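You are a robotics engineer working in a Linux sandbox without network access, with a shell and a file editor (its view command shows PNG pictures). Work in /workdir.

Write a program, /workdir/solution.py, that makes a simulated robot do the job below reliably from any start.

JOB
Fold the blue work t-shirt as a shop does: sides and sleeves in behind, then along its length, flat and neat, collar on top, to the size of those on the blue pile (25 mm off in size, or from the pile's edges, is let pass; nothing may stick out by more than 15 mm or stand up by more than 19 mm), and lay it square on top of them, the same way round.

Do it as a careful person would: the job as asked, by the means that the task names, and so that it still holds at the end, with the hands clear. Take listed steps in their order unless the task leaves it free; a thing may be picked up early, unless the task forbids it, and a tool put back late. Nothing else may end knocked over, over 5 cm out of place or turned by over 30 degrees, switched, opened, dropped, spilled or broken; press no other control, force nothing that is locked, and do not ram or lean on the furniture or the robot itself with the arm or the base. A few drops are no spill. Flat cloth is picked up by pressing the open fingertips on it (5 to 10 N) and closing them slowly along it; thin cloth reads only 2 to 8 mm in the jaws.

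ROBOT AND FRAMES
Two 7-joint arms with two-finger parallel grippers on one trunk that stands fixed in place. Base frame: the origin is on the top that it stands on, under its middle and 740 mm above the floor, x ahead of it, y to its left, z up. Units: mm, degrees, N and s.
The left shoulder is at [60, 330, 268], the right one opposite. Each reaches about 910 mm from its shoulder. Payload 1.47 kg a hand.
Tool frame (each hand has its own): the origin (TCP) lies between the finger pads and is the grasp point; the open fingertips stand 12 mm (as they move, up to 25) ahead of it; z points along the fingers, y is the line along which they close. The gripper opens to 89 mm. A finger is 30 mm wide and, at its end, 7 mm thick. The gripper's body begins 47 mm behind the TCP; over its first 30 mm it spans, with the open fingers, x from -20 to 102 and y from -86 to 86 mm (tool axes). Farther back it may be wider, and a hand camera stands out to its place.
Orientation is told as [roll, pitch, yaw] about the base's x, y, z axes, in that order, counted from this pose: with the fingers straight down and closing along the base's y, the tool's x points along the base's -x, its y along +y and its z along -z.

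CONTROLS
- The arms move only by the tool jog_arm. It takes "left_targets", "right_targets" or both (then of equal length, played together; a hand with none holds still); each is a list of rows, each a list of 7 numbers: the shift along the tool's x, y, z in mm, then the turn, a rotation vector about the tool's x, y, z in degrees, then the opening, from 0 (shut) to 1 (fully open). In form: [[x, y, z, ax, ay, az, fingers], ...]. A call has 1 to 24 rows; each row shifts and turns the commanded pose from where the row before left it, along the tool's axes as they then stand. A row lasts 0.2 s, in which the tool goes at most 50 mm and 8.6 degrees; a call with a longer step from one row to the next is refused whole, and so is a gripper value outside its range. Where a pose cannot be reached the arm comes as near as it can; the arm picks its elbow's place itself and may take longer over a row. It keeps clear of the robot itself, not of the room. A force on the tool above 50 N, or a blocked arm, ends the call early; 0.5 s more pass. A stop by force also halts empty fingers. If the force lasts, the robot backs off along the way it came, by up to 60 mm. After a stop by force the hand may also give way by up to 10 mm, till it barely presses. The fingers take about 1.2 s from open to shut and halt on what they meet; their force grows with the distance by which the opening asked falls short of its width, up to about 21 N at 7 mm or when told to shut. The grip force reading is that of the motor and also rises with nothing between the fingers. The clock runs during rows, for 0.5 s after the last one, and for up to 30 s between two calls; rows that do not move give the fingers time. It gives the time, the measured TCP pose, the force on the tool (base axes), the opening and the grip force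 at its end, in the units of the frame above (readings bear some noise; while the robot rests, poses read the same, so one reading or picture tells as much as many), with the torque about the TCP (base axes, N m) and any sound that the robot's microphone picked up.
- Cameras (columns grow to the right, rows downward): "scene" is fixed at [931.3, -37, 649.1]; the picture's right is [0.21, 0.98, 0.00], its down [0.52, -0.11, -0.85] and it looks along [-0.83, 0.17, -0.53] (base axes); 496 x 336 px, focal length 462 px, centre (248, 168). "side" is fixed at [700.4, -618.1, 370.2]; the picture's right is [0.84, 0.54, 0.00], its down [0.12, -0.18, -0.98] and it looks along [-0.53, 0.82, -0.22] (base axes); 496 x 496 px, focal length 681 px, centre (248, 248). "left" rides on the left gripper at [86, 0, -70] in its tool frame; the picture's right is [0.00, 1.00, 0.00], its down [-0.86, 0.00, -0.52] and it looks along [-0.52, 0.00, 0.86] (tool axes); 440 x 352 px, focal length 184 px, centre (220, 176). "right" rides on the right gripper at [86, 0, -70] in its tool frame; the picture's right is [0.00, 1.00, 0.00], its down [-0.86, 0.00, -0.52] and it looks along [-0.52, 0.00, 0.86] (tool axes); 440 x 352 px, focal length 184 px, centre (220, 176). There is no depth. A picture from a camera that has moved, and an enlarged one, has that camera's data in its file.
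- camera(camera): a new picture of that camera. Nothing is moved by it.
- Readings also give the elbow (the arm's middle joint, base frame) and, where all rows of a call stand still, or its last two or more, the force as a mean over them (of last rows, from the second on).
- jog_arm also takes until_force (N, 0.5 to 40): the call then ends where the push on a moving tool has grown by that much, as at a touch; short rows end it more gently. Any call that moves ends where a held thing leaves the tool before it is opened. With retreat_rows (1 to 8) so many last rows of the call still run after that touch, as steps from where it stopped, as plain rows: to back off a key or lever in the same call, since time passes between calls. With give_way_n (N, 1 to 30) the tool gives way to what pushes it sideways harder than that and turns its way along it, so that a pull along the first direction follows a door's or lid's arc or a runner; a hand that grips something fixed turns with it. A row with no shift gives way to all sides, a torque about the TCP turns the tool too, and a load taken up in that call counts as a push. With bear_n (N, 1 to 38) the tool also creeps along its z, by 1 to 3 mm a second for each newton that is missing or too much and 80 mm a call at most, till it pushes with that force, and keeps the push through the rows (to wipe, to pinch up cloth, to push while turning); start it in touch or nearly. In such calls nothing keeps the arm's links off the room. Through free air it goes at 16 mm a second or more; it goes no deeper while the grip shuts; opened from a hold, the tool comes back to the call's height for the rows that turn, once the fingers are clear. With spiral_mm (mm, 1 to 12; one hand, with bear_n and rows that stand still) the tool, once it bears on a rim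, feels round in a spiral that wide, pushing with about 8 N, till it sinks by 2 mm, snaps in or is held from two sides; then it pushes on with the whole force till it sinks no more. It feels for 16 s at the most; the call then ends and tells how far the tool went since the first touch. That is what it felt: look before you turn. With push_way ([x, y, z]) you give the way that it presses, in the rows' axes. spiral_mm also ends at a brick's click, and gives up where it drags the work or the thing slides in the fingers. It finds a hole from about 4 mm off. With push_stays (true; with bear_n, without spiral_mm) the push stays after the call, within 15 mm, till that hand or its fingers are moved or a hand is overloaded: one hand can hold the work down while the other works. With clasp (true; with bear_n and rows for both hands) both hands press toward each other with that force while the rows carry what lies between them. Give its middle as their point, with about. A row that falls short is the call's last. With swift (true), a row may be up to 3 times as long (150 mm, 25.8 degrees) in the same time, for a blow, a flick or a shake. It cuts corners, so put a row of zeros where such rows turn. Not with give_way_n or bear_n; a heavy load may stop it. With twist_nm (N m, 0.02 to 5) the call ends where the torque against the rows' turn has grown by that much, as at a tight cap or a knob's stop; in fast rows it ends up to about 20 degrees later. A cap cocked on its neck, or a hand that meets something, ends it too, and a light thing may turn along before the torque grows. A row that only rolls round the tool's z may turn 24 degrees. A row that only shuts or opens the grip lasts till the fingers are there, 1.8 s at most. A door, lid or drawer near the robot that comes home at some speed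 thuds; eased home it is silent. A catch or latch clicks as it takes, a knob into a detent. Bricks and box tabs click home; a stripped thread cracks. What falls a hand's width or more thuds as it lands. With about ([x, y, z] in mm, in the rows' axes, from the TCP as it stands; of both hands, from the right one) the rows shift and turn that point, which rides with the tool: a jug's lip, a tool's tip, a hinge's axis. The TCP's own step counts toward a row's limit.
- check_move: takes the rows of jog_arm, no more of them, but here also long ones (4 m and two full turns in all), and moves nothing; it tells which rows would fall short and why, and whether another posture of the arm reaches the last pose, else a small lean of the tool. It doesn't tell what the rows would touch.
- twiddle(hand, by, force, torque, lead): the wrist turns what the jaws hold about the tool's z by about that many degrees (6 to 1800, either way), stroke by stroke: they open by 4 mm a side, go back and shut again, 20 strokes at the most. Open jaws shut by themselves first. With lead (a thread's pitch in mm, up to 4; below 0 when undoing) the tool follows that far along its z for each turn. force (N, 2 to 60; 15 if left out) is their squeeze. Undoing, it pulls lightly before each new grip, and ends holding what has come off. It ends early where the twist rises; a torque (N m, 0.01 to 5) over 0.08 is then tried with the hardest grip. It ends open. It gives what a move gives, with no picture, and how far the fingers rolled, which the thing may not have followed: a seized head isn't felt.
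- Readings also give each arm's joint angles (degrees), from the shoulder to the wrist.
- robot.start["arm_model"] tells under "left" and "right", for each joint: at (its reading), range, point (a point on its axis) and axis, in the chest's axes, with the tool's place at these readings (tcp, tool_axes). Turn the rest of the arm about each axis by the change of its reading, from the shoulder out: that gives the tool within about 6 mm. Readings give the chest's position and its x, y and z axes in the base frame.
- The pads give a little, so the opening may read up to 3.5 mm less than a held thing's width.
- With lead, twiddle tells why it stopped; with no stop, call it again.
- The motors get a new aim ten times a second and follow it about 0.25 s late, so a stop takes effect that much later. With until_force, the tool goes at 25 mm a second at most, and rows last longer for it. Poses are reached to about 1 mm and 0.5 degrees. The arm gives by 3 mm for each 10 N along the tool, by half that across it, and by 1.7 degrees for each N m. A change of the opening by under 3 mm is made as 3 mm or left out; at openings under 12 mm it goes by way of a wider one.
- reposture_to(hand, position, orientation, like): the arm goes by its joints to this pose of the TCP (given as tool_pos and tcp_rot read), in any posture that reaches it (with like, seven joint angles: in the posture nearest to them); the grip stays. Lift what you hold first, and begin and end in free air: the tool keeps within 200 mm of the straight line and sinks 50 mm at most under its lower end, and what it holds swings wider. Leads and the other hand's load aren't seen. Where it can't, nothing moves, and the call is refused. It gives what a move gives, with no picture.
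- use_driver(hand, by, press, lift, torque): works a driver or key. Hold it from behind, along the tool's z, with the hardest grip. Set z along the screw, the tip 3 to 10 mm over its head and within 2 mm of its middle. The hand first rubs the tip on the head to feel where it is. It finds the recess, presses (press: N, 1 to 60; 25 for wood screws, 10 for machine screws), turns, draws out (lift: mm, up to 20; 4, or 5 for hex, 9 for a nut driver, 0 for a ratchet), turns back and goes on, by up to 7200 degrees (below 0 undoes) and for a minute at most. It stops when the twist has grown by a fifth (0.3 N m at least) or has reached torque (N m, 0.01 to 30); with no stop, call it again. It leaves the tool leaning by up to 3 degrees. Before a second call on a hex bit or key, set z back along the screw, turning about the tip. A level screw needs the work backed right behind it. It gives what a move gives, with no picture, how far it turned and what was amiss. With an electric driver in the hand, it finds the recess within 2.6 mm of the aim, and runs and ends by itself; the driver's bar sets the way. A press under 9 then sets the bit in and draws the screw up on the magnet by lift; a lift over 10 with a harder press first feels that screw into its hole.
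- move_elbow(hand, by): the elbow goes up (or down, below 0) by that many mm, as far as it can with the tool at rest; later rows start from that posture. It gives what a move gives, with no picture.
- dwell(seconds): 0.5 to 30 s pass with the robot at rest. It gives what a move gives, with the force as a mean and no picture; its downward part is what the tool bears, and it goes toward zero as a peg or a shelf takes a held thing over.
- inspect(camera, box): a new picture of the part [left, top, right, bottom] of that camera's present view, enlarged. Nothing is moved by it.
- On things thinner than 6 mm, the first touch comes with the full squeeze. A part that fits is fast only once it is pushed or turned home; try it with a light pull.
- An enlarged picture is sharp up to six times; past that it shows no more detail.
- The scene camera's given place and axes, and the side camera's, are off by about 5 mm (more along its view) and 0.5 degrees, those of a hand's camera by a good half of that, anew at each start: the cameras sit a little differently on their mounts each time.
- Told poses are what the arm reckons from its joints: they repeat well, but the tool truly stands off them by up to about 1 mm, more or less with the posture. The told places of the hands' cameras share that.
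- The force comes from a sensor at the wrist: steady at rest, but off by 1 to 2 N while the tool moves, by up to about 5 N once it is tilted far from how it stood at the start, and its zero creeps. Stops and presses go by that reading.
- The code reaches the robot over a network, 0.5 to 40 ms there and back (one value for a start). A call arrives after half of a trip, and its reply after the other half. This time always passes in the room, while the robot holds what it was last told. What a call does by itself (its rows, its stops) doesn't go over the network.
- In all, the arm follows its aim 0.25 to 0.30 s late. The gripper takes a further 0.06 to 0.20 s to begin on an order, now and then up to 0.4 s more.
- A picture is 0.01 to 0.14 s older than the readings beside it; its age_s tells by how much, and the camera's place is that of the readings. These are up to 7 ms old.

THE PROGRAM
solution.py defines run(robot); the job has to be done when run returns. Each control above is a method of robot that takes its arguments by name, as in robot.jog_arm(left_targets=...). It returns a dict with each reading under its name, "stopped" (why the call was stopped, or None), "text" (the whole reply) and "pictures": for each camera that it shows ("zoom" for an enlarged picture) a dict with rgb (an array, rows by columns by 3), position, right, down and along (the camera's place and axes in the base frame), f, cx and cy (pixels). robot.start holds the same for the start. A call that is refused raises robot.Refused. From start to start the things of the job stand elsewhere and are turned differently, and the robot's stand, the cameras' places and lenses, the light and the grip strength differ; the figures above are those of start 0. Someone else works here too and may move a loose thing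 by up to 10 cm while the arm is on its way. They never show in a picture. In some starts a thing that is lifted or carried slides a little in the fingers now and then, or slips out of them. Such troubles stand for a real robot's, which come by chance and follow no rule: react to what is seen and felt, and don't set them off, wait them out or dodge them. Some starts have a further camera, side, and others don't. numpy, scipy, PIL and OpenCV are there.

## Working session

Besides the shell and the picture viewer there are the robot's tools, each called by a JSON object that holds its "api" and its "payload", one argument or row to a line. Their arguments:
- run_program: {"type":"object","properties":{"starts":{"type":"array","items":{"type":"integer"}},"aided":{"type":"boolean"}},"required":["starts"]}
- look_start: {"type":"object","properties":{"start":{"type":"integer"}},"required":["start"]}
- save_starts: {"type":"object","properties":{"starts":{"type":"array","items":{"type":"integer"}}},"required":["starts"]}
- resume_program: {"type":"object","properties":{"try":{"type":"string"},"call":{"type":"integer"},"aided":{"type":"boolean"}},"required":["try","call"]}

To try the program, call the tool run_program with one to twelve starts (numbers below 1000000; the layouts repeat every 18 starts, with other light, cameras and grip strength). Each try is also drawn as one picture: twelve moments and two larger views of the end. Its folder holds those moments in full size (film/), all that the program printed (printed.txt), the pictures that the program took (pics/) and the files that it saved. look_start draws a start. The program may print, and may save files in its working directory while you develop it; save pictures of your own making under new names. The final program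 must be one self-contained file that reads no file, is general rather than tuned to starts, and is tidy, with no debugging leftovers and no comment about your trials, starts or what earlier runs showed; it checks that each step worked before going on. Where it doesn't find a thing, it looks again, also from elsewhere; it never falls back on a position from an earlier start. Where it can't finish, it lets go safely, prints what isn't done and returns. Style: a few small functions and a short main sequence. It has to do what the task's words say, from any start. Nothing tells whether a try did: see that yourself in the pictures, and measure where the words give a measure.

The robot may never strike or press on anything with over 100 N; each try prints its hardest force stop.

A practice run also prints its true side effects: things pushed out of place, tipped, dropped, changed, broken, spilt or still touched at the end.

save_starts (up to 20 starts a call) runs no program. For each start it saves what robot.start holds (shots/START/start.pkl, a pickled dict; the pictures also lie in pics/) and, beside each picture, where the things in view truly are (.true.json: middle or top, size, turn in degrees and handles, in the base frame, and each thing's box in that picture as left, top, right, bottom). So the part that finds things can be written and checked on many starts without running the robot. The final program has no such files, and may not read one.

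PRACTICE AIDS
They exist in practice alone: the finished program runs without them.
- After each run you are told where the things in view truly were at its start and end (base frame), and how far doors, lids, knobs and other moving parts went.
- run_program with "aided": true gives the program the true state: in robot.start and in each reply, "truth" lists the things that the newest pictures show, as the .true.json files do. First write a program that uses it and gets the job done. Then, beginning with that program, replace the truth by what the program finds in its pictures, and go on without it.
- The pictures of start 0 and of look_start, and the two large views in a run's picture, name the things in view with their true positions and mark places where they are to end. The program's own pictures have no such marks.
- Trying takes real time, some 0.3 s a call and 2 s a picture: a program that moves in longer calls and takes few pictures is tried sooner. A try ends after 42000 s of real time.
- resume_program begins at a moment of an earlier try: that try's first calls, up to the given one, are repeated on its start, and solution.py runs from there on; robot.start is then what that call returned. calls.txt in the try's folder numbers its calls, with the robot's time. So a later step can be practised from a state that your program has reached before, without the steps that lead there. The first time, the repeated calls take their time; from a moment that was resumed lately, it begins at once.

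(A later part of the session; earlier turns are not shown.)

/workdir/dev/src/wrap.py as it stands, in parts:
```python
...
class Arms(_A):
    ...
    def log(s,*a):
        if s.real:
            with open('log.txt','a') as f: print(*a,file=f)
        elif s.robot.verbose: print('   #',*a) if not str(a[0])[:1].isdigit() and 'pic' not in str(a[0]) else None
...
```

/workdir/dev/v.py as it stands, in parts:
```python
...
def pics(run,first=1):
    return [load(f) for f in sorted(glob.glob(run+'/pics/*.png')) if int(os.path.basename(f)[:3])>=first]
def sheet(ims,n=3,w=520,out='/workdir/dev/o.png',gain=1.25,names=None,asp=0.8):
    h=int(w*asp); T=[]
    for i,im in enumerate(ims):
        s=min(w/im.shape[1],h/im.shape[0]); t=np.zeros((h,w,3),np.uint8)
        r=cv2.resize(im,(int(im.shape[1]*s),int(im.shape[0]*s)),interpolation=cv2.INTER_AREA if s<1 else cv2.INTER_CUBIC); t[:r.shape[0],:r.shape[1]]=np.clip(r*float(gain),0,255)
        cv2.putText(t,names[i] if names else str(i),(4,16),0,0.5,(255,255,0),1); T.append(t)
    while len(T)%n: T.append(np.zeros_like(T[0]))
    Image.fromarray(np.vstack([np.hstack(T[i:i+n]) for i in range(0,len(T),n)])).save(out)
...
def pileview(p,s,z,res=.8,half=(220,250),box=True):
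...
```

View /workdir/dev/o1.png

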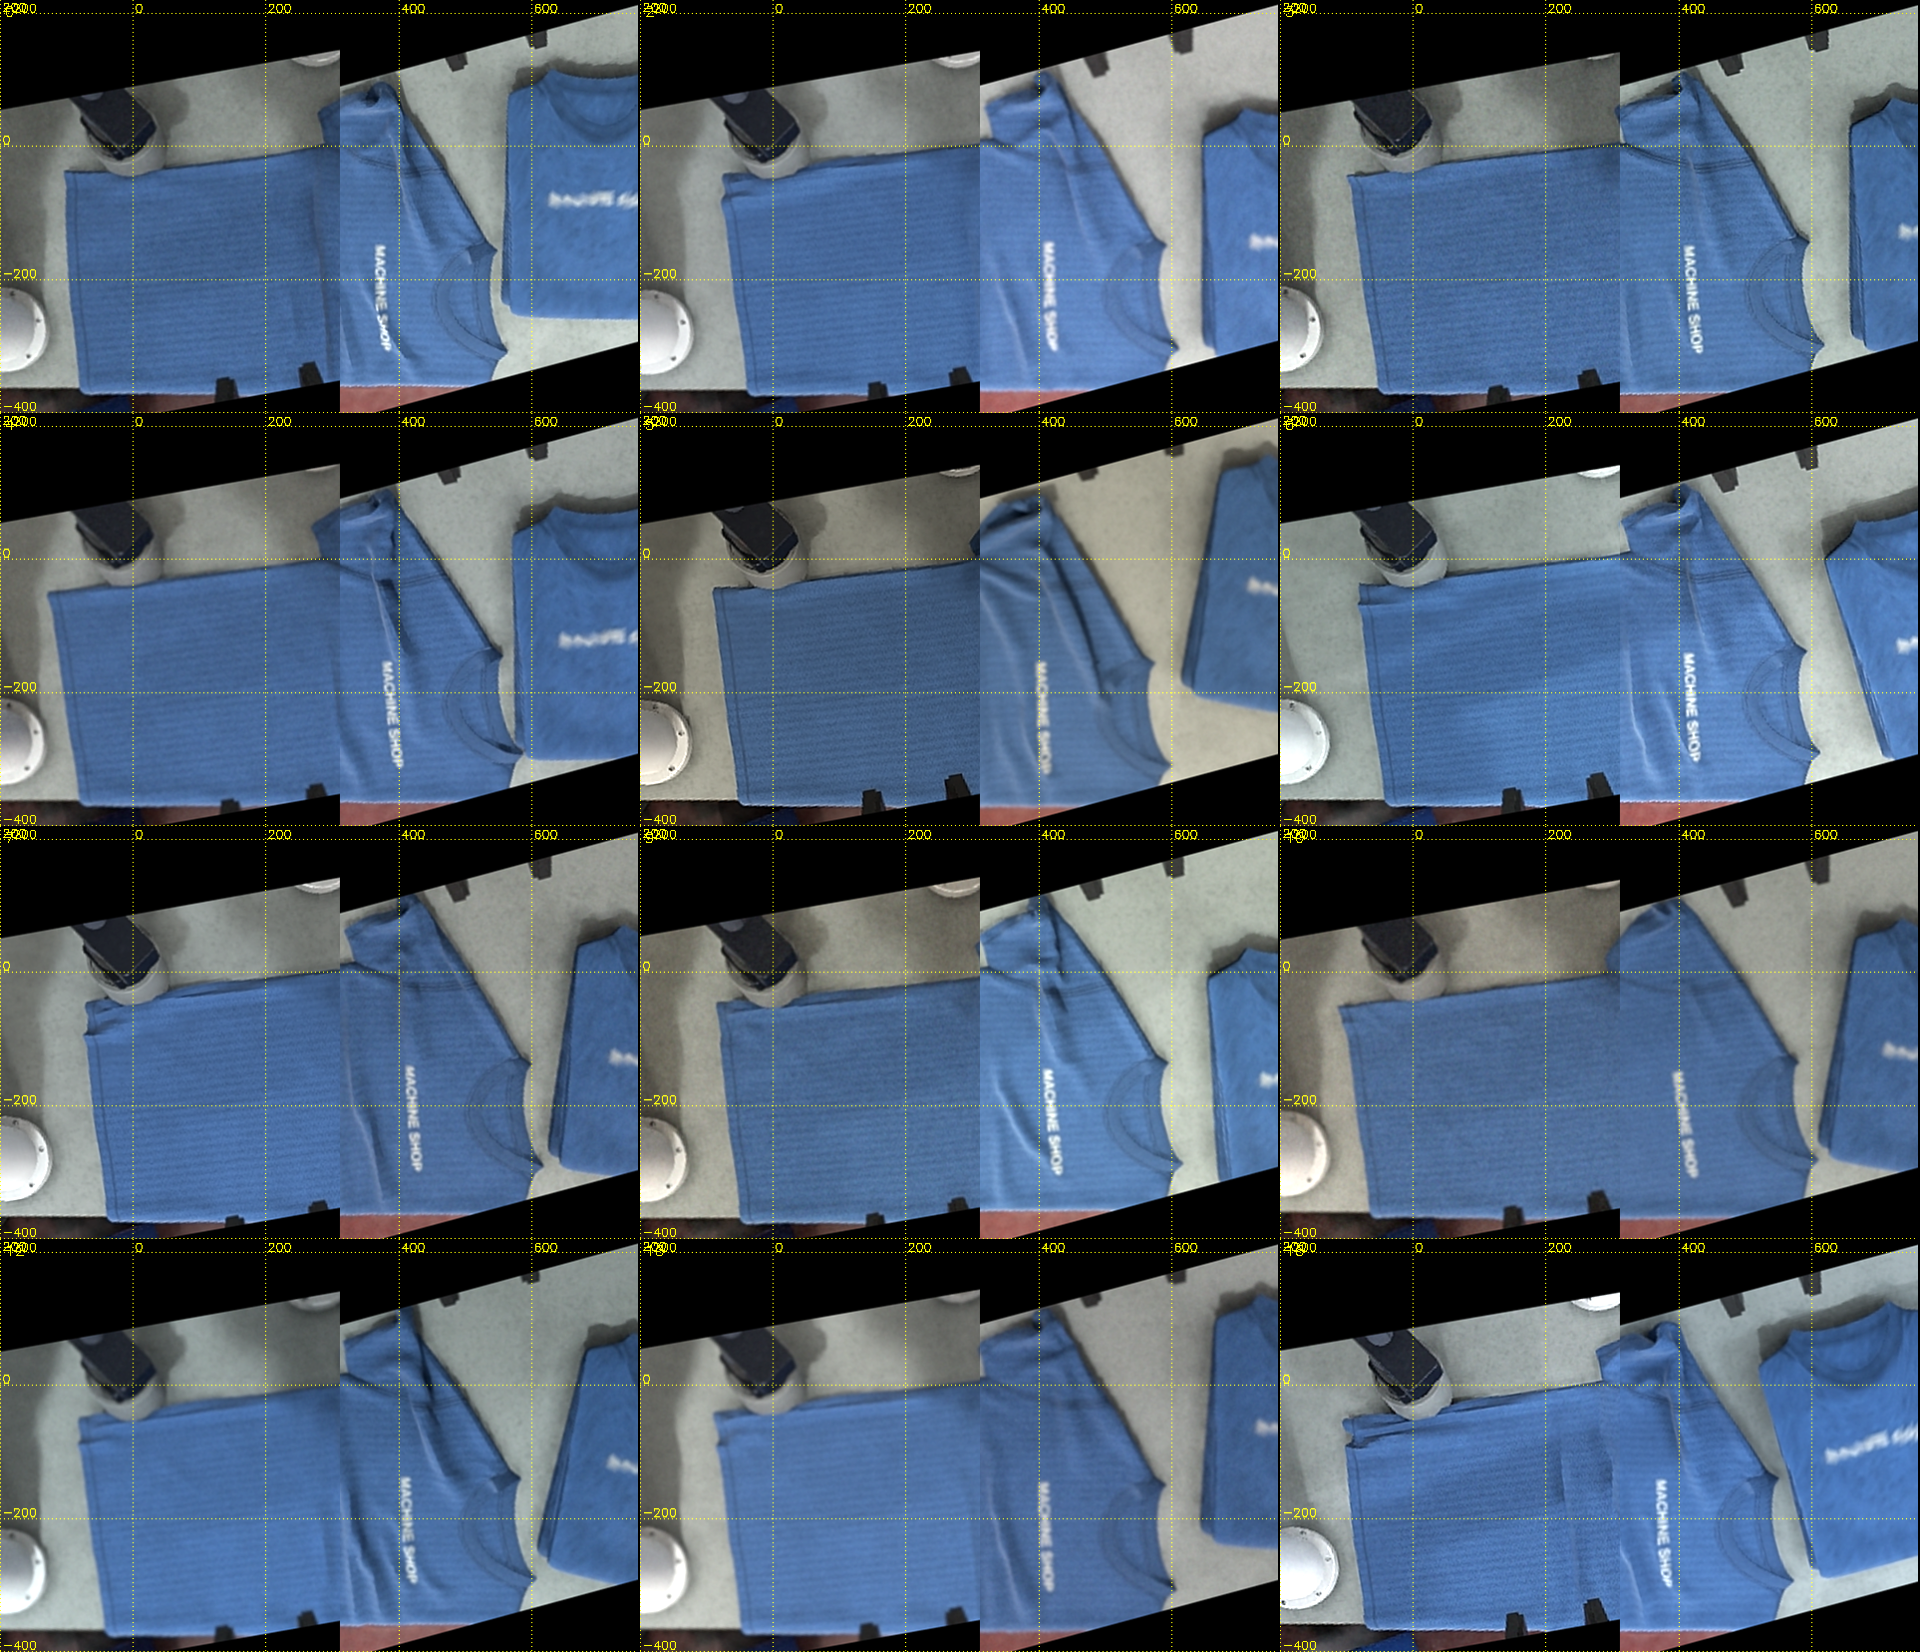

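View /workdir/dev/o2.png

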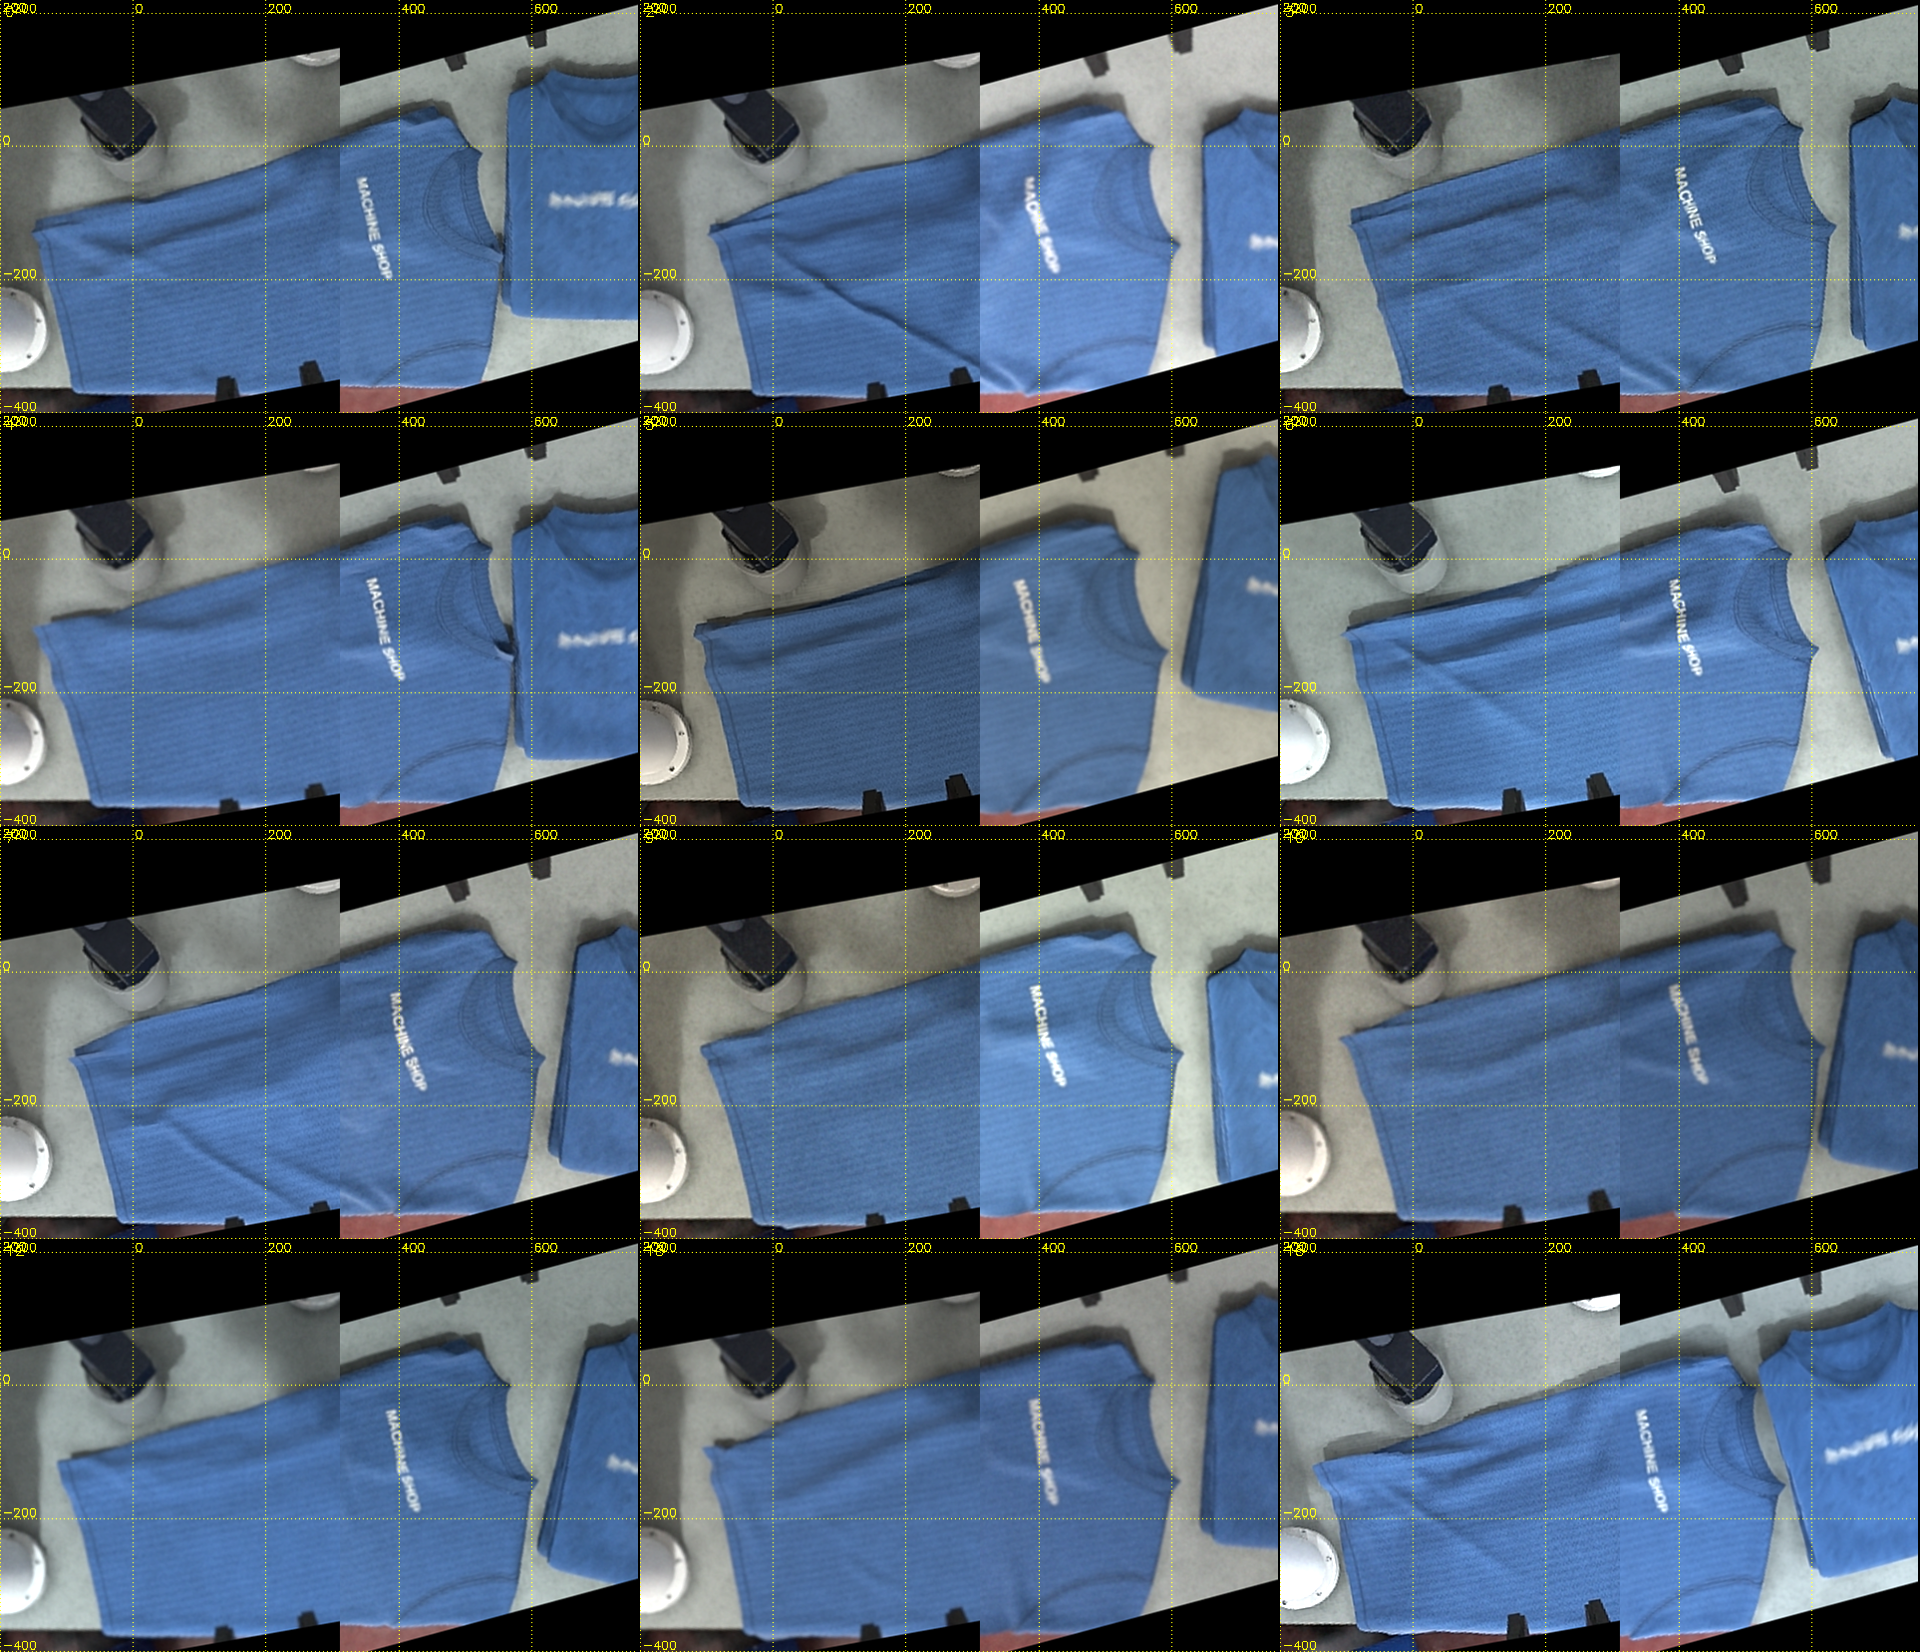

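View /workdir/dev/o3.png

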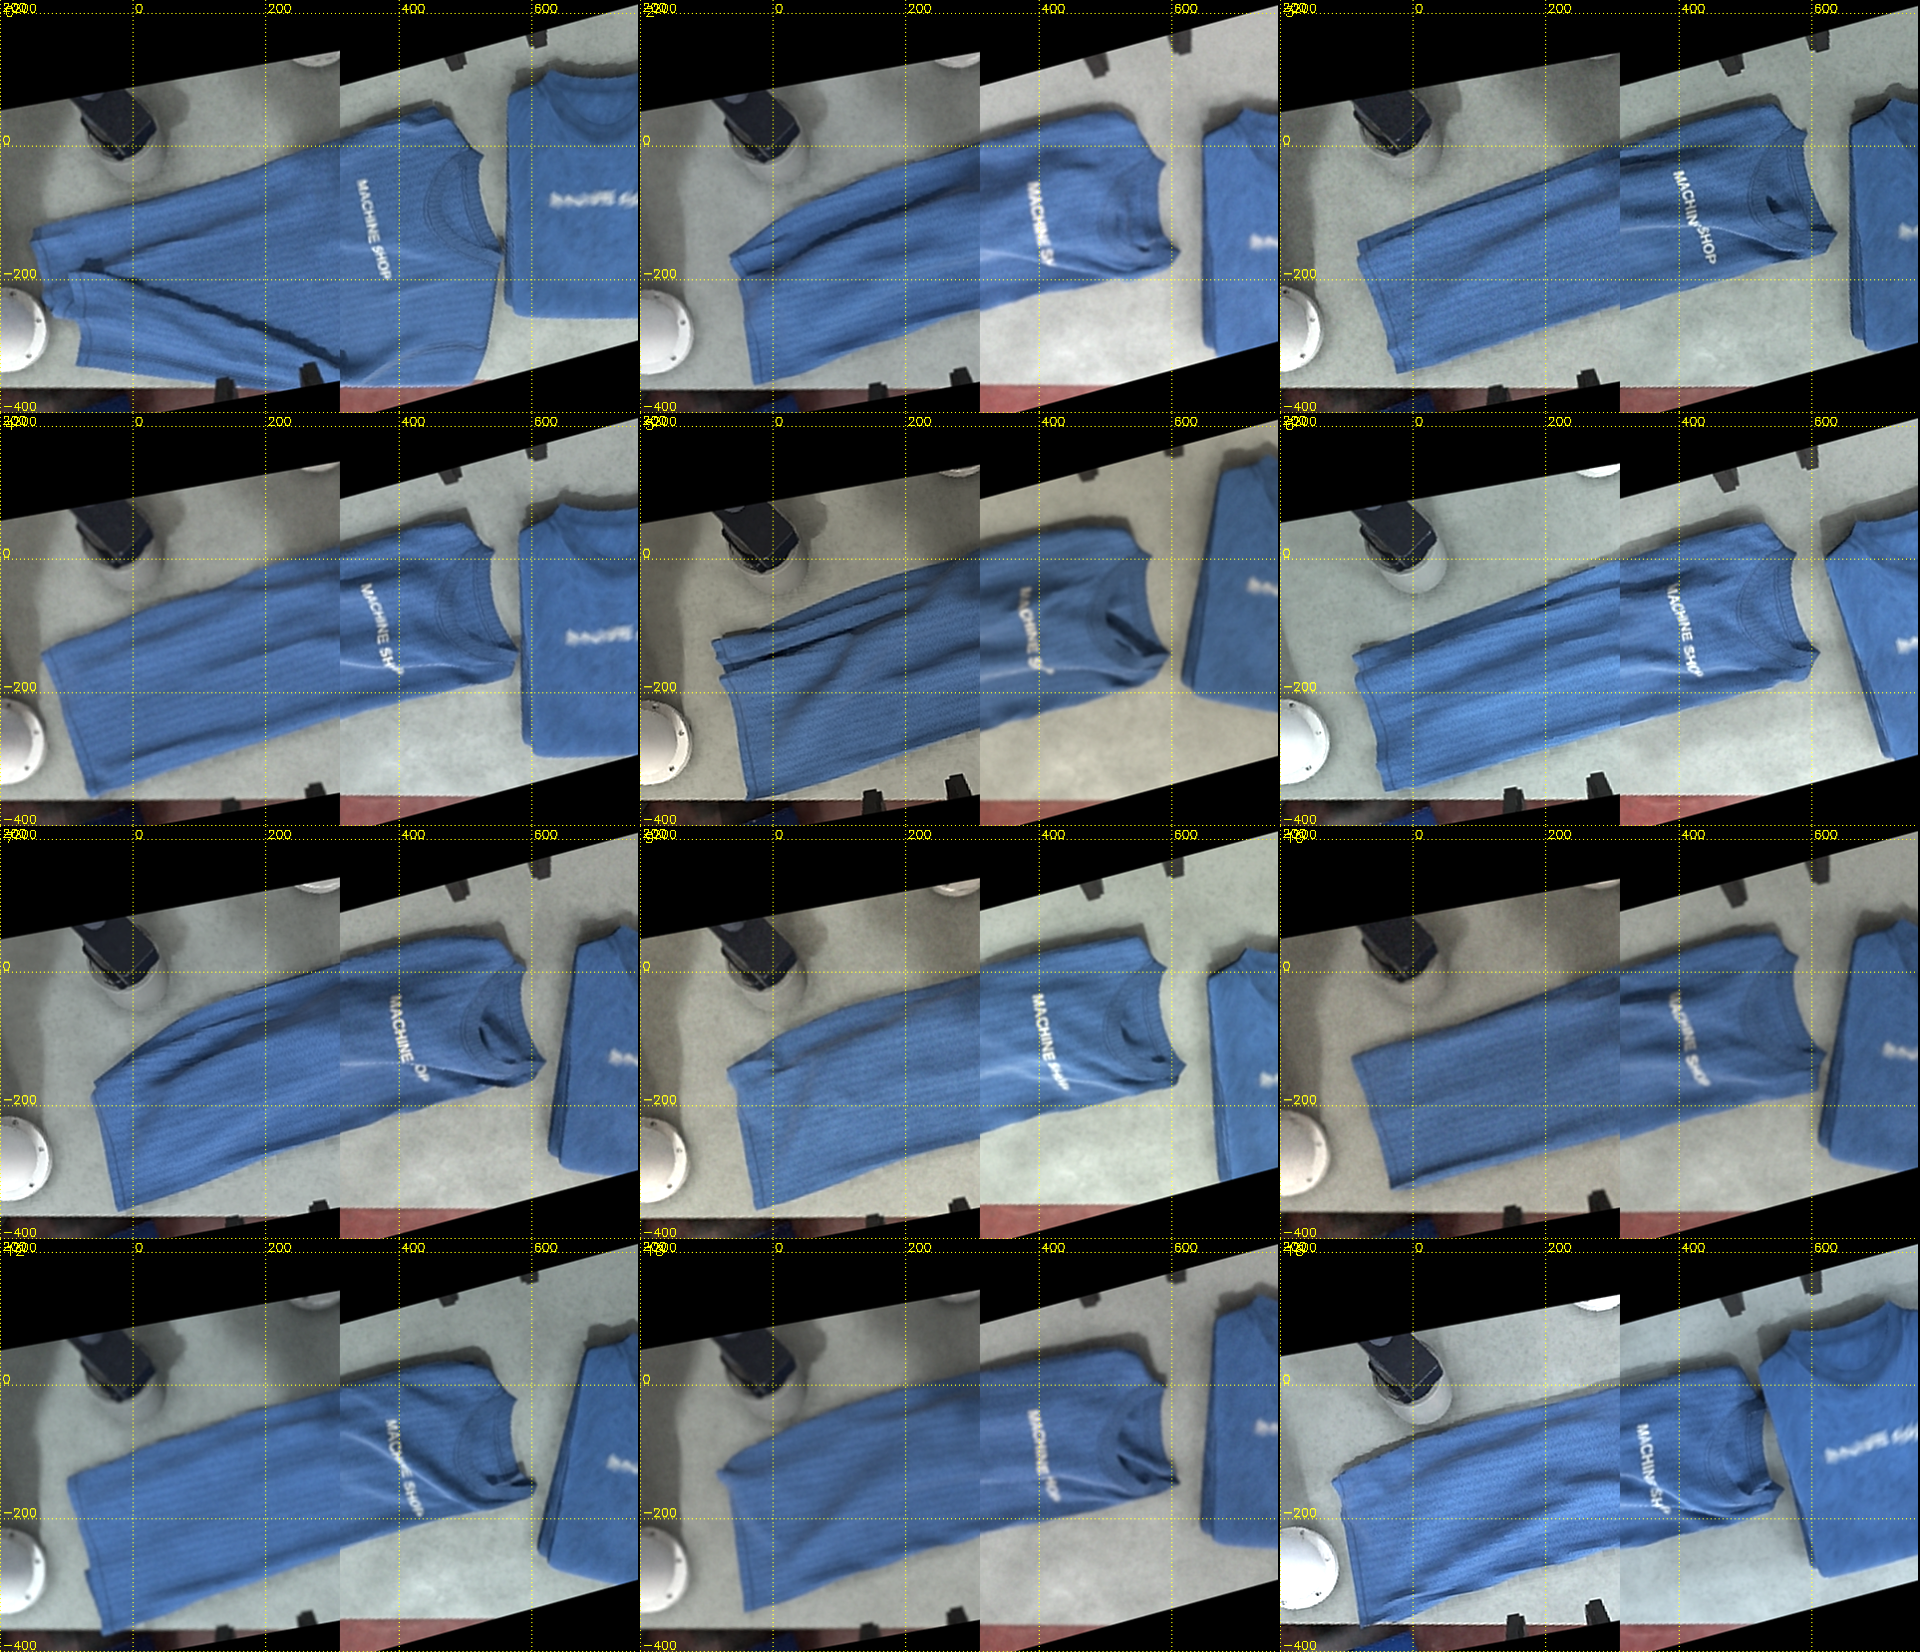

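```bash
cd /workdir; sed -n 8,75p runs/017_start2/log.txt | grep -v -e PILE -e LAYOUT | cut -c1-300
```

```text
   pic 6 right [[144, -288, 2], [288, -174, 6], [240, -240, 1], [9, -179, 3], [138, -6, 6]] top 65.0
7 spread t10.2 r8 |l [554, 104, 314] F[0.8, -0.0, -1.0] w88.7 q[-51, -47, -2, 143, 29, 81, -87] |r [79, -480, 275] F[0.2, 0.1, -0.4] w88.7 q[8, -28, 0, 131, 0, 76, -37]  
8 spread t14.8 r11 |l [42, -183, 120] F[-0.0, -0.3, 0.2] w88.7 q[49, 1, 28, 131, 0, 48, 111] |r [80, -480, 275] F[0.1, -0.0, -0.3] w88.7 q[8, -27, 0, 131, 0, 76, -37]  
   pic 9 left [[144, -288, 2], [288, -174, 6], [240, -240, 1], [9, -179, 3], [138, -6, 6]] top 65.0
10 spread t16.4 r19 |l [44, -183, 7] F[-0.1, -0.1, 0.1] w35.5 q[51, 17, 25, 135, -13, 31, 120] |r [80, -480, 275] F[0.2, 0.1, -0.4] w88.7 q[8, -27, 0, 131, 0, 76, -37]  
11 spread t20.3 r106 |l [44, -184, 2] F[-0.3, -0.8, 5.6] w4.0 q[52, 18, 24, 135, -14, 30, 120] |r [80, -480, 275] F[0.2, 0.1, -0.3] w88.7 q[8, -27, 0, 131, 0, 76, -37]  
12 spread t22.9 r175 |l [243, -144, 197] F[-0.5, 0.1, 0.2] w4.0 q[39, -16, 10, 133, 3, 74, 18] |r [80, -480, 275] F[0.3, -0.0, -0.3] w88.7 q[8, -27, 0, 131, 0, 76, -37]  
13 spread t24.9 r225 |l [243, -144, 197] F[-0.4, 0.0, -0.4] w4.0 q[39, -16, 10, 133, 3, 73, 18] |r [133, -333, 139] F[-0.1, 0.0, -0.4] w35.9 q[27, -23, 7, 150, 4, 53, -66]  
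14 spread t26.6 r271 |l [243, -144, 197] F[-0.5, 0.1, -0.2] w4.0 q[39, -16, 10, 133, 3, 73, 18] |r [173, -273, 8] F[0.1, -0.2, -0.6] w35.9 q[30, 4, 15, 151, -2, 25, -52]  
15 spread t34.2 r474 |l [243, -144, 197] F[-0.4, 0.0, -0.5] w4.0 q[39, -16, 10, 133, 3, 73, 18] |r [175, -273, 3] F[-0.4, -1.0, 8.2] w3.6 q[30, 5, 15, 151, -3, 24, -50]  
16 spread t37.4 r549 |l [450, -449, 430] F[0.6, -0.0, -1.7] w3.6 q[31, 10, -5, 82, 14, 55, -4] |r [25, -449, 427] F[0.8, -0.1, 0.8] w3.2 q[6, -47, 18, 126, -21, 90, -7]  
17 spread t38.9 r578 |l [558, -448, 430] F[-2.2, 0.4, -2.2] w4.0 q[-5, 24, 30, 65, 4, 62, -3] |r [26, -449, 427] F[3.6, -0.1, 1.1] w3.6 q[6, -47, 18, 126, -21, 90, -7]  
18 spread t43.3 r673 |l [412, 93, 11] F[-1.4, -1.7, 5.9] w3.6 q[-20, -24, 2, 176, 14, 43, 1] |r [-85, -65, 14] F[2.1, 0.4, -0.1] w3.2 q[66, -23, 45, 170, 39, 38, 30]  
19 spread t45.5 r717 |l [412, 93, 12] F[0.1, 0.2, 0.3] w26.8 q[-20, -24, 2, 176, 14, 44, 0] |r [-86, -65, 13] F[0.1, 0.4, -0.1] w26.0 q[66, -23, 45, 170, 40, 38, 30]  
20 spread t46.7 r733 |l [441, 82, 103] F[0.2, -0.1, 0.4] w26.8 q[-22, -35, 2, 164, 9, 66, 4] |r [-61, -75, 108] F[0.2, 0.4, -0.5] w26.4 q[64, -42, 33, 163, 30, 64, 28]  
21 find_pile t49.2 r757 |l [764, 85, 375] F[0.4, 0.1, -1.0] w26.8 q[-43, -5, -4, 101, 30, 78, -82] |r [-61, -75, 108] F[0.1, 0.3, -0.4] w26.4 q[64, -42, 33, 163, 30, 64, 28]  
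   pic 22 left [[-77, -33, 2], [-27, -390, -131], [462, -401, -210], [413, 112, 2], [583, -228, 2]] top 35.0 pile[785, -115, 29]/2 pile[779, -110, 9]/0
23 find_shirt t50.8 r773 |l [553, 105, 314] F[0.8, 0.4, -0.9] w26.8 q[-51, -47, -2, 144, 29, 81, -87] |r [-61, -75, 108] F[0.1, 0.4, -0.5] w26.4 q[64, -42, 33, 163, 30, 64, 28]  
   pic 24 left [[-77, -33, 2], [-27, -390, -131], [462, -401, -210], [413, 112, 2], [583, -228, 2]] top 35.0
25 find_shirt t54.6 r809 |l [554, 104, 315] F[0.8, 0.5, -0.9] w26.8 q[-51, -47, -2, 143, 29, 81, -87] |r [204, -320, 314] F[-1.2, 0.5, -1.7] w26.4 q[23, -4, -2, 106, 26, 96, -125]  
   pic 26 right [[-77, -33, 2], [-27, -390, -131], [462, -401, -210], [413, 112, 2], [583, -228, 2]] top 35.0
SHIRT [ 416. -224.] 8.1 wall [247. 240. 246. 243. 240. 309. 266.] front [ -69.  -82.  -96. -107. -120. -131. -143.] ends [158. 168. 164. 163. 143.] [-379. -469. -470.]
27 fold_wall_side t58.3 r845 |l [554, 104, 315] F[0.8, 0.6, -0.8] w26.8 q[-51, -47, -2, 143, 29, 81, -87] |r [-45, -166, 120] F[0.2, -0.4, 0.1] w26.0 q[76, -51, 2, 169, 5, 70, 21]  
28 fold_wall_side t61.7 r877 |l [519, -85, 120] F[0.1, 0.2, 0.3] w26.8 q[-22, -14, 25, 145, 8, 48, 50] |r [-45, -166, 120] F[0.2, -0.4, 0.2] w26.0 q[75, -50, 2, 169, 5, 70, 21]  
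   pic 29 right [[-77, -33, 2], [-27, -390, -131], [462, -401, -210], [413, 112, 2], [583, -228, 2]] top 35.0 pile[785, -115, 29]/2 pile[779, -110, 9]/0
   pic 30 left [[-77, -33, 2], [-27, -390, -131], [462, -401, -210], [413, 112, 2], [583, -228, 2]] top 35.0 pile[785, -115, 29]/2 pile[779, -110, 9]/0
31 fold_wall_side t63.2 r892 |l [521, -85, 7] F[-0.1, -0.6, -0.1] w35.5 q[-23, 5, 25, 150, -5, 25, 60] |r [-46, -166, 7] F[0.1, -0.0, -0.3] w35.5 q[76, -26, 3, 178, 9, 36, 18]  
32 fold_wall_side t70.5 r1033 |l [523, -87, 2] F[-0.2, 0.1, 6.7] w3.6 q[-22, 6, 24, 150, -7, 24, 62] |r [-45, -165, 4] F[-1.6, -2.5, 14.9] w3.2 q[76, -24, 3, 178, 9, 35, 18]  
33 fold_wall_side t74.5 r1099 |l [496, 49, 23] F[0.9, 0.4, -0.6] w3.6 q[-36, -15, 10, 168, 48, 36, -8] |r [-75, -116, 33] F[0.5, -0.2, 0.5] w2.9 q[71, -20, 38, 164, 7, 52, 47]  hed as far as the arm can: row 14 (row 14: the arm would meet the robot's body; short by 14.0 mm and 1.0 degrees) left join
34 fold_wall_side t76.1 r1118 |l [497, 49, 22] F[0.4, 0.1, -0.5] w26.4 q[-36, -15, 10, 168, 48, 36, -8] |r [-75, -116, 33] F[0.4, -0.1, 0.5] w26.8 q[71, -20, 38, 164, 7, 51, 47]  
35 fold_wall_side t76.8 r1120 |l [501, 62, 54] F[0.4, 0.7, -0.6] w26.4 q[-40, -23, 8, 168, 39, 45, -3] |r [-75, -115, 36] F[0.8, 0.2, 0.8] w26.8 q[72, -20, 38, 164, 7, 52, 47]  ached as far as the arm can: row 1 (row 1: the arm would meet the robot's body; short by 32.0 mm and 0.0 degrees) left join
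36 find_pile t79.2 r1122 |l [764, 84, 375] F[0.8, 0.2, -1.0] w26.4 q[-44, -5, -3, 101, 30, 78, -82] |r [-75, -115, 36] F[0.7, 0.3, 0.8] w26.8 q[72, -20, 38, 164, 7, 52, 47]  
   pic 37 left [[-47, -214, 6], [-20, -378, -68], [513, -400, -75], [491, -120, 1], [572, -78, 2]] top 38.0 pile[785, -115, 29]/2 pile[779, -110, 9]/0
38 find_shirt t80.8 r1123 |l [553, 105, 314] F[0.7, 0.1, -0.8] w26.4 q[-52, -47, -2, 144, 29, 81, -87] |r [-75, -115, 36] F[0.8, 0.2, 0.8] w26.8 q[72, -20, 38, 164, 7, 52, 47]  
   pic 39 left [[-47, -214, 6], [-20, -378, -68], [513, -400, -75], [491, -120, 1], [572, -78, 2]] top 38.0
40 find_shirt t85.1 r1126 |l [553, 104, 315] F[0.9, 0.2, -0.8] w26.4 q[-52, -47, -2, 143, 29, 81, -87] |r [204, -319, 314] F[-1.1, 0.6, -1.6] w26.8 q[27, -4, -5, 105, 25, 96, -125]  
   pic 41 right [[-47, -214, 6], [-20, -378, -68], [513, -400, -75], [491, -120, 1], [572, -78, 2]] top 38.0
SHIRT [ 402. -118.] 19.1 wall [159. 165. 166. 157. 154. 150. 148.] front [ -98. -129. -163. -191. -222. -250. -264.] ends [163. 179. 174. 182. 168.] [-484. -478. -470.]
42 fold_front_side t87.7 r1129 |l [553, 104, 315] F[0.6, -0.1, -0.9] w26.4 q[-52, -47, -2, 143, 29, 81, -87] |r [-11, -347, 120] F[0.1, 0.1, -0.3] w26.8 q[28, -50, 0, 169, -4, 67, -32]  
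43 fold_front_side t91.6 r1131 |l [581, -174, 120] F[0.0, 0.1, 0.1] w26.4 q[-19, 8, 25, 123, -4, 50, 70] |r [-11, -347, 120] F[0.2, -0.1, -0.4] w26.8 q[28, -50, 0, 169, -4, 67, -32]  
   pic 44 right [[-47, -214, 6], [-20, -378, -68], [513, -400, -75], [491, -120, 1], [572, -78, 2]] top 38.0 pile[785, -115, 29]/2 pile[779, -110, 9]/0
   pic 45 left [[-47, -214, 6], [-20, -378, -68], [513, -400, -75], [491, -120, 1], [572, -78, 2]] top 38.0 pile[785, -115, 29]/2 pile[779, -110, 9]/0
46 fold_front_side t93.2 r1136 |l [582, -174, 7] F[0.1, -0.0, 0.2] w35.1 q[-16, 22, 20, 127, -13, 34, 76] |r [-11, -347, 7] F[0.1, 0.2, 0.1] w35.9 q[26, -26, 1, 179, -6, 33, -29]  
47 fold_front_side t100.8 r1271 |l [583, -175, 2] F[-0.1, 0.4, 6.4] w4.0 q[-15, 22, 20, 127, -14, 33, 76] |r [-10, -348, 4] F[-1.0, 1.6, 9.6] w3.2 q[26, -24, 1, 179, -7, 31, -29]  
48 fold_front_side t104.8 r1348 |l [580, -175, 2] F[-0.2, 1.8, 5.9] w4.0 q[-12, 36, 24, 104, -22, 64, 84] |r [-13, -347, 5] F[-1.3, 6.2, 9.2] w2.5 q[31, -8, -14, 163, 5, 47, -49]  
49 fold_front_side t107.0 r1385 |l [580, -176, 4] F[0.1, 0.6, 2.7] w26.4 q[-12, 36, 24, 104, -22, 64, 84] |r [-13, -347, 6] F[-1.1, 1.3, 1.0] w26.8 q[31, -8, -14, 163, 5, 47, -49]  
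50 fold_front_side t108.1 r1397 |l [584, -185, 93] F[-0.1, -0.4, -0.1] w26.0 q[-12, 29, 25, 98, -18, 76, 81] |r [-2, -357, 94] F[0.4, 0.1, -1.0] w26.4 q[29, -22, -13, 156, 1, 68, -44]  
51 find_pile t112.1 r1399 |l [763, 84, 375] F[0.6, -0.1, -1.1] w26.0 q[-48, -5, 0, 101, 31, 78, -83] |r [-2, -356, 94] F[-0.3, 0.1, -1.0] w26.4 q[29, -22, -13, 156, 1, 68, -44]  
   pic 52 left [[-4, -245, 4], [-37, -262, 3], [441, -80, 6], [483, -136, 1], [581, -103, 2]] top 50.0 pile[785, -115, 29]/2 pile[779, -110, 9]/0
53 find_shirt t113.9 r1401 |l [553, 104, 314] F[0.6, 0.2, -0.9] w26.0 q[-52, -47, -2, 144, 30, 81, -87] |r [-2, -356, 94] F[-0.2, 0.2, -1.1] w26.4 q[29, -22, -13, 156, 1, 68, -44]  
   pic 54 left [[-4, -245, 4], [-37, -262, 3], [441, -80, 6], [483, -136, 1], [581, -103, 2]] top 50.0
55 find_shirt t116.2 r1403 |l [554, 104, 314] F[0.6, -0.1, -1.1] w26.0 q[-52, -47, -2, 143, 30, 81, -87] |r [205, -320, 315] F[-1.4, 0.6, -1.8] w26.4 q[24, -4, -3, 105, 25, 96, -125]  
   pic 56 right [[-4, -245, 4], [-37, -262, 3], [441, -80, 6], [483, -136, 1], [581, -103, 2]] top 50.0
SHIRT [ 401. -116.] 24.1 wall [148. 168. 170. 167. 154. 143. 131.] front [ -56.  -60.  -70.  -73.  -90. -108. -129.] ends [171. 163. 201. 191. 123.] [-141. -480. -454.]
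57 lay_on_pile t119.3 r1405 |l [540, -200, 200] F[-0.1, 0.3, -0.1] w26.0 q[-3, 1, 14, 117, 0, 62, -14] |r [204, -320, 315] F[-1.5, 0.5, -1.7] w26.4 q[24, -4, -3, 105, 25, 96, -125]  
58 lay_on_pile t124.7 r1408 |l [541, -200, 200] F[0.1, -0.1, 0.0] w26.0 q[-3, 1, 14, 117, 0, 62, -14] |r [229, -71, 120] F[0.2, -0.2, 0.2] w26.4 q[55, 8, 22, 122, -18, 54, 113]  
59 lay_on_pile t126.1 r1409 |l [280, -209, 120] F[-0.5, 0.4, 0.7] w26.0 q[15, 10, 28, 118, 1, 72, 17] |r [229, -71, 120] F[0.2, -0.2, 0.1] w26.4 q[55, 8, 22, 122, -18, 54, 113]  
   pic 60 right [[-4, -245, 4], [-37, -262, 3], [441, -80, 6], [483, -136, 1], [581, -103, 2]] top 50.0
   pic 61 left [[-4, -245, 4], [-37, -262, 3], [441, -80, 6], [483, -136, 1], [581, -103, 2]] top 50.0
62 lay_on_pile t128.6 r1426 |l [281, -213, 7] F[-0.4, 0.4, 0.7] w53.6 q[19, 23, 22, 123, -3, 55, 19] |r [229, -69, 8] F[-0.3, 0.1, 0.0] w52.8 q[58, 22, 18, 126, -30, 40, 124]  
63 lay_on_pile t137.3 r1578 |l [282, -214, 7] F[0.5, 0.1, 7.1] w3.6 q[20, 24, 22, 122, -4, 55, 20] |r [232, -69, 5] F[0.4, -0.0, 8.8] w4.8 q[58, 22, 18, 125, -30, 39, 124]  
64 lay_on_pile t138.7 r1600 |l [280, -209, 4] F[0.0, 0.0, 1.2] w61.9 q[19, 24, 22, 123, -4, 55, 19] |r [227, -72, 3] F[-0.1, 0.2, 0.5] w62.3 q[58, 22, 18, 126, -30, 39, 124]  
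65 lay_on_pile t143.7 r1700 |l [281, -211, 7] F[0.3, 0.7, 9.6] w4.0 q[20, 23, 22, 123, -4, 55, 19] |r [230, -71, 5] F[-1.1, -0.2, 9.0] w4.4 q[58, 22, 18, 126, -30, 39, 124]  
TROUBLE lay_on_pile not all layers were caught
66 let_go t144.8 r1726 |l [280, -198, 56] F[-0.3, 0.0, 0.2] w4.0 q[18, 15, 24, 124, 0, 61, 17] |r [227, -72, 55] F[0.0, 0.3, -0.2] w4.4 q[56, 15, 20, 126, -24, 46, 118]  
```

```bash
cd /workdir/dev; cat > fin.py <<'E'
"""fin.py run starts... : final views"""
from v import *
import re
def truthpile(r):
    L=[l for l in open(r+'/log.txt') if 'pile[' in l]; m=re.search(r'pile\[(-?\d+), (-?\d+), 29\]/(-?\d+)',L[-1]); return tuple(map(int,m.groups()))
run=int(sys.argv[1]); S=list(map(int,sys.argv[2:])) or sorted(int(r.split('start')[-1][:-9]) for r in glob.glob(f'/workdir/runs/{run:03d}_*/pile.pkl'))
ims=[];names=[]
for s in S:
    r=f'/workdir/runs/{run:03d}_start{s}'; P=pics(r); Z=[p for p in P if 'zoom' in p['name']]
    top=[l for l in open(r+'/log.txt') if ' top ' in l][-1].split(' top ')[1].split()[0]
    ims+= [pileview(Z[0],truthpile(r),55,res=1.1)]+[z['rgb'] for z in Z[1:3]]+[np.zeros((9,9,3),np.uint8)]*(3-len(Z[:3])); names+=[f'{s} top {top}','','']
sheet(ims,6 if len(S)>3 else 3,320 if len(S)>3 else 500,names=names,asp=1.05,gain=1.2)
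E
python3 fin.py 17
```

```text
(no output)
```

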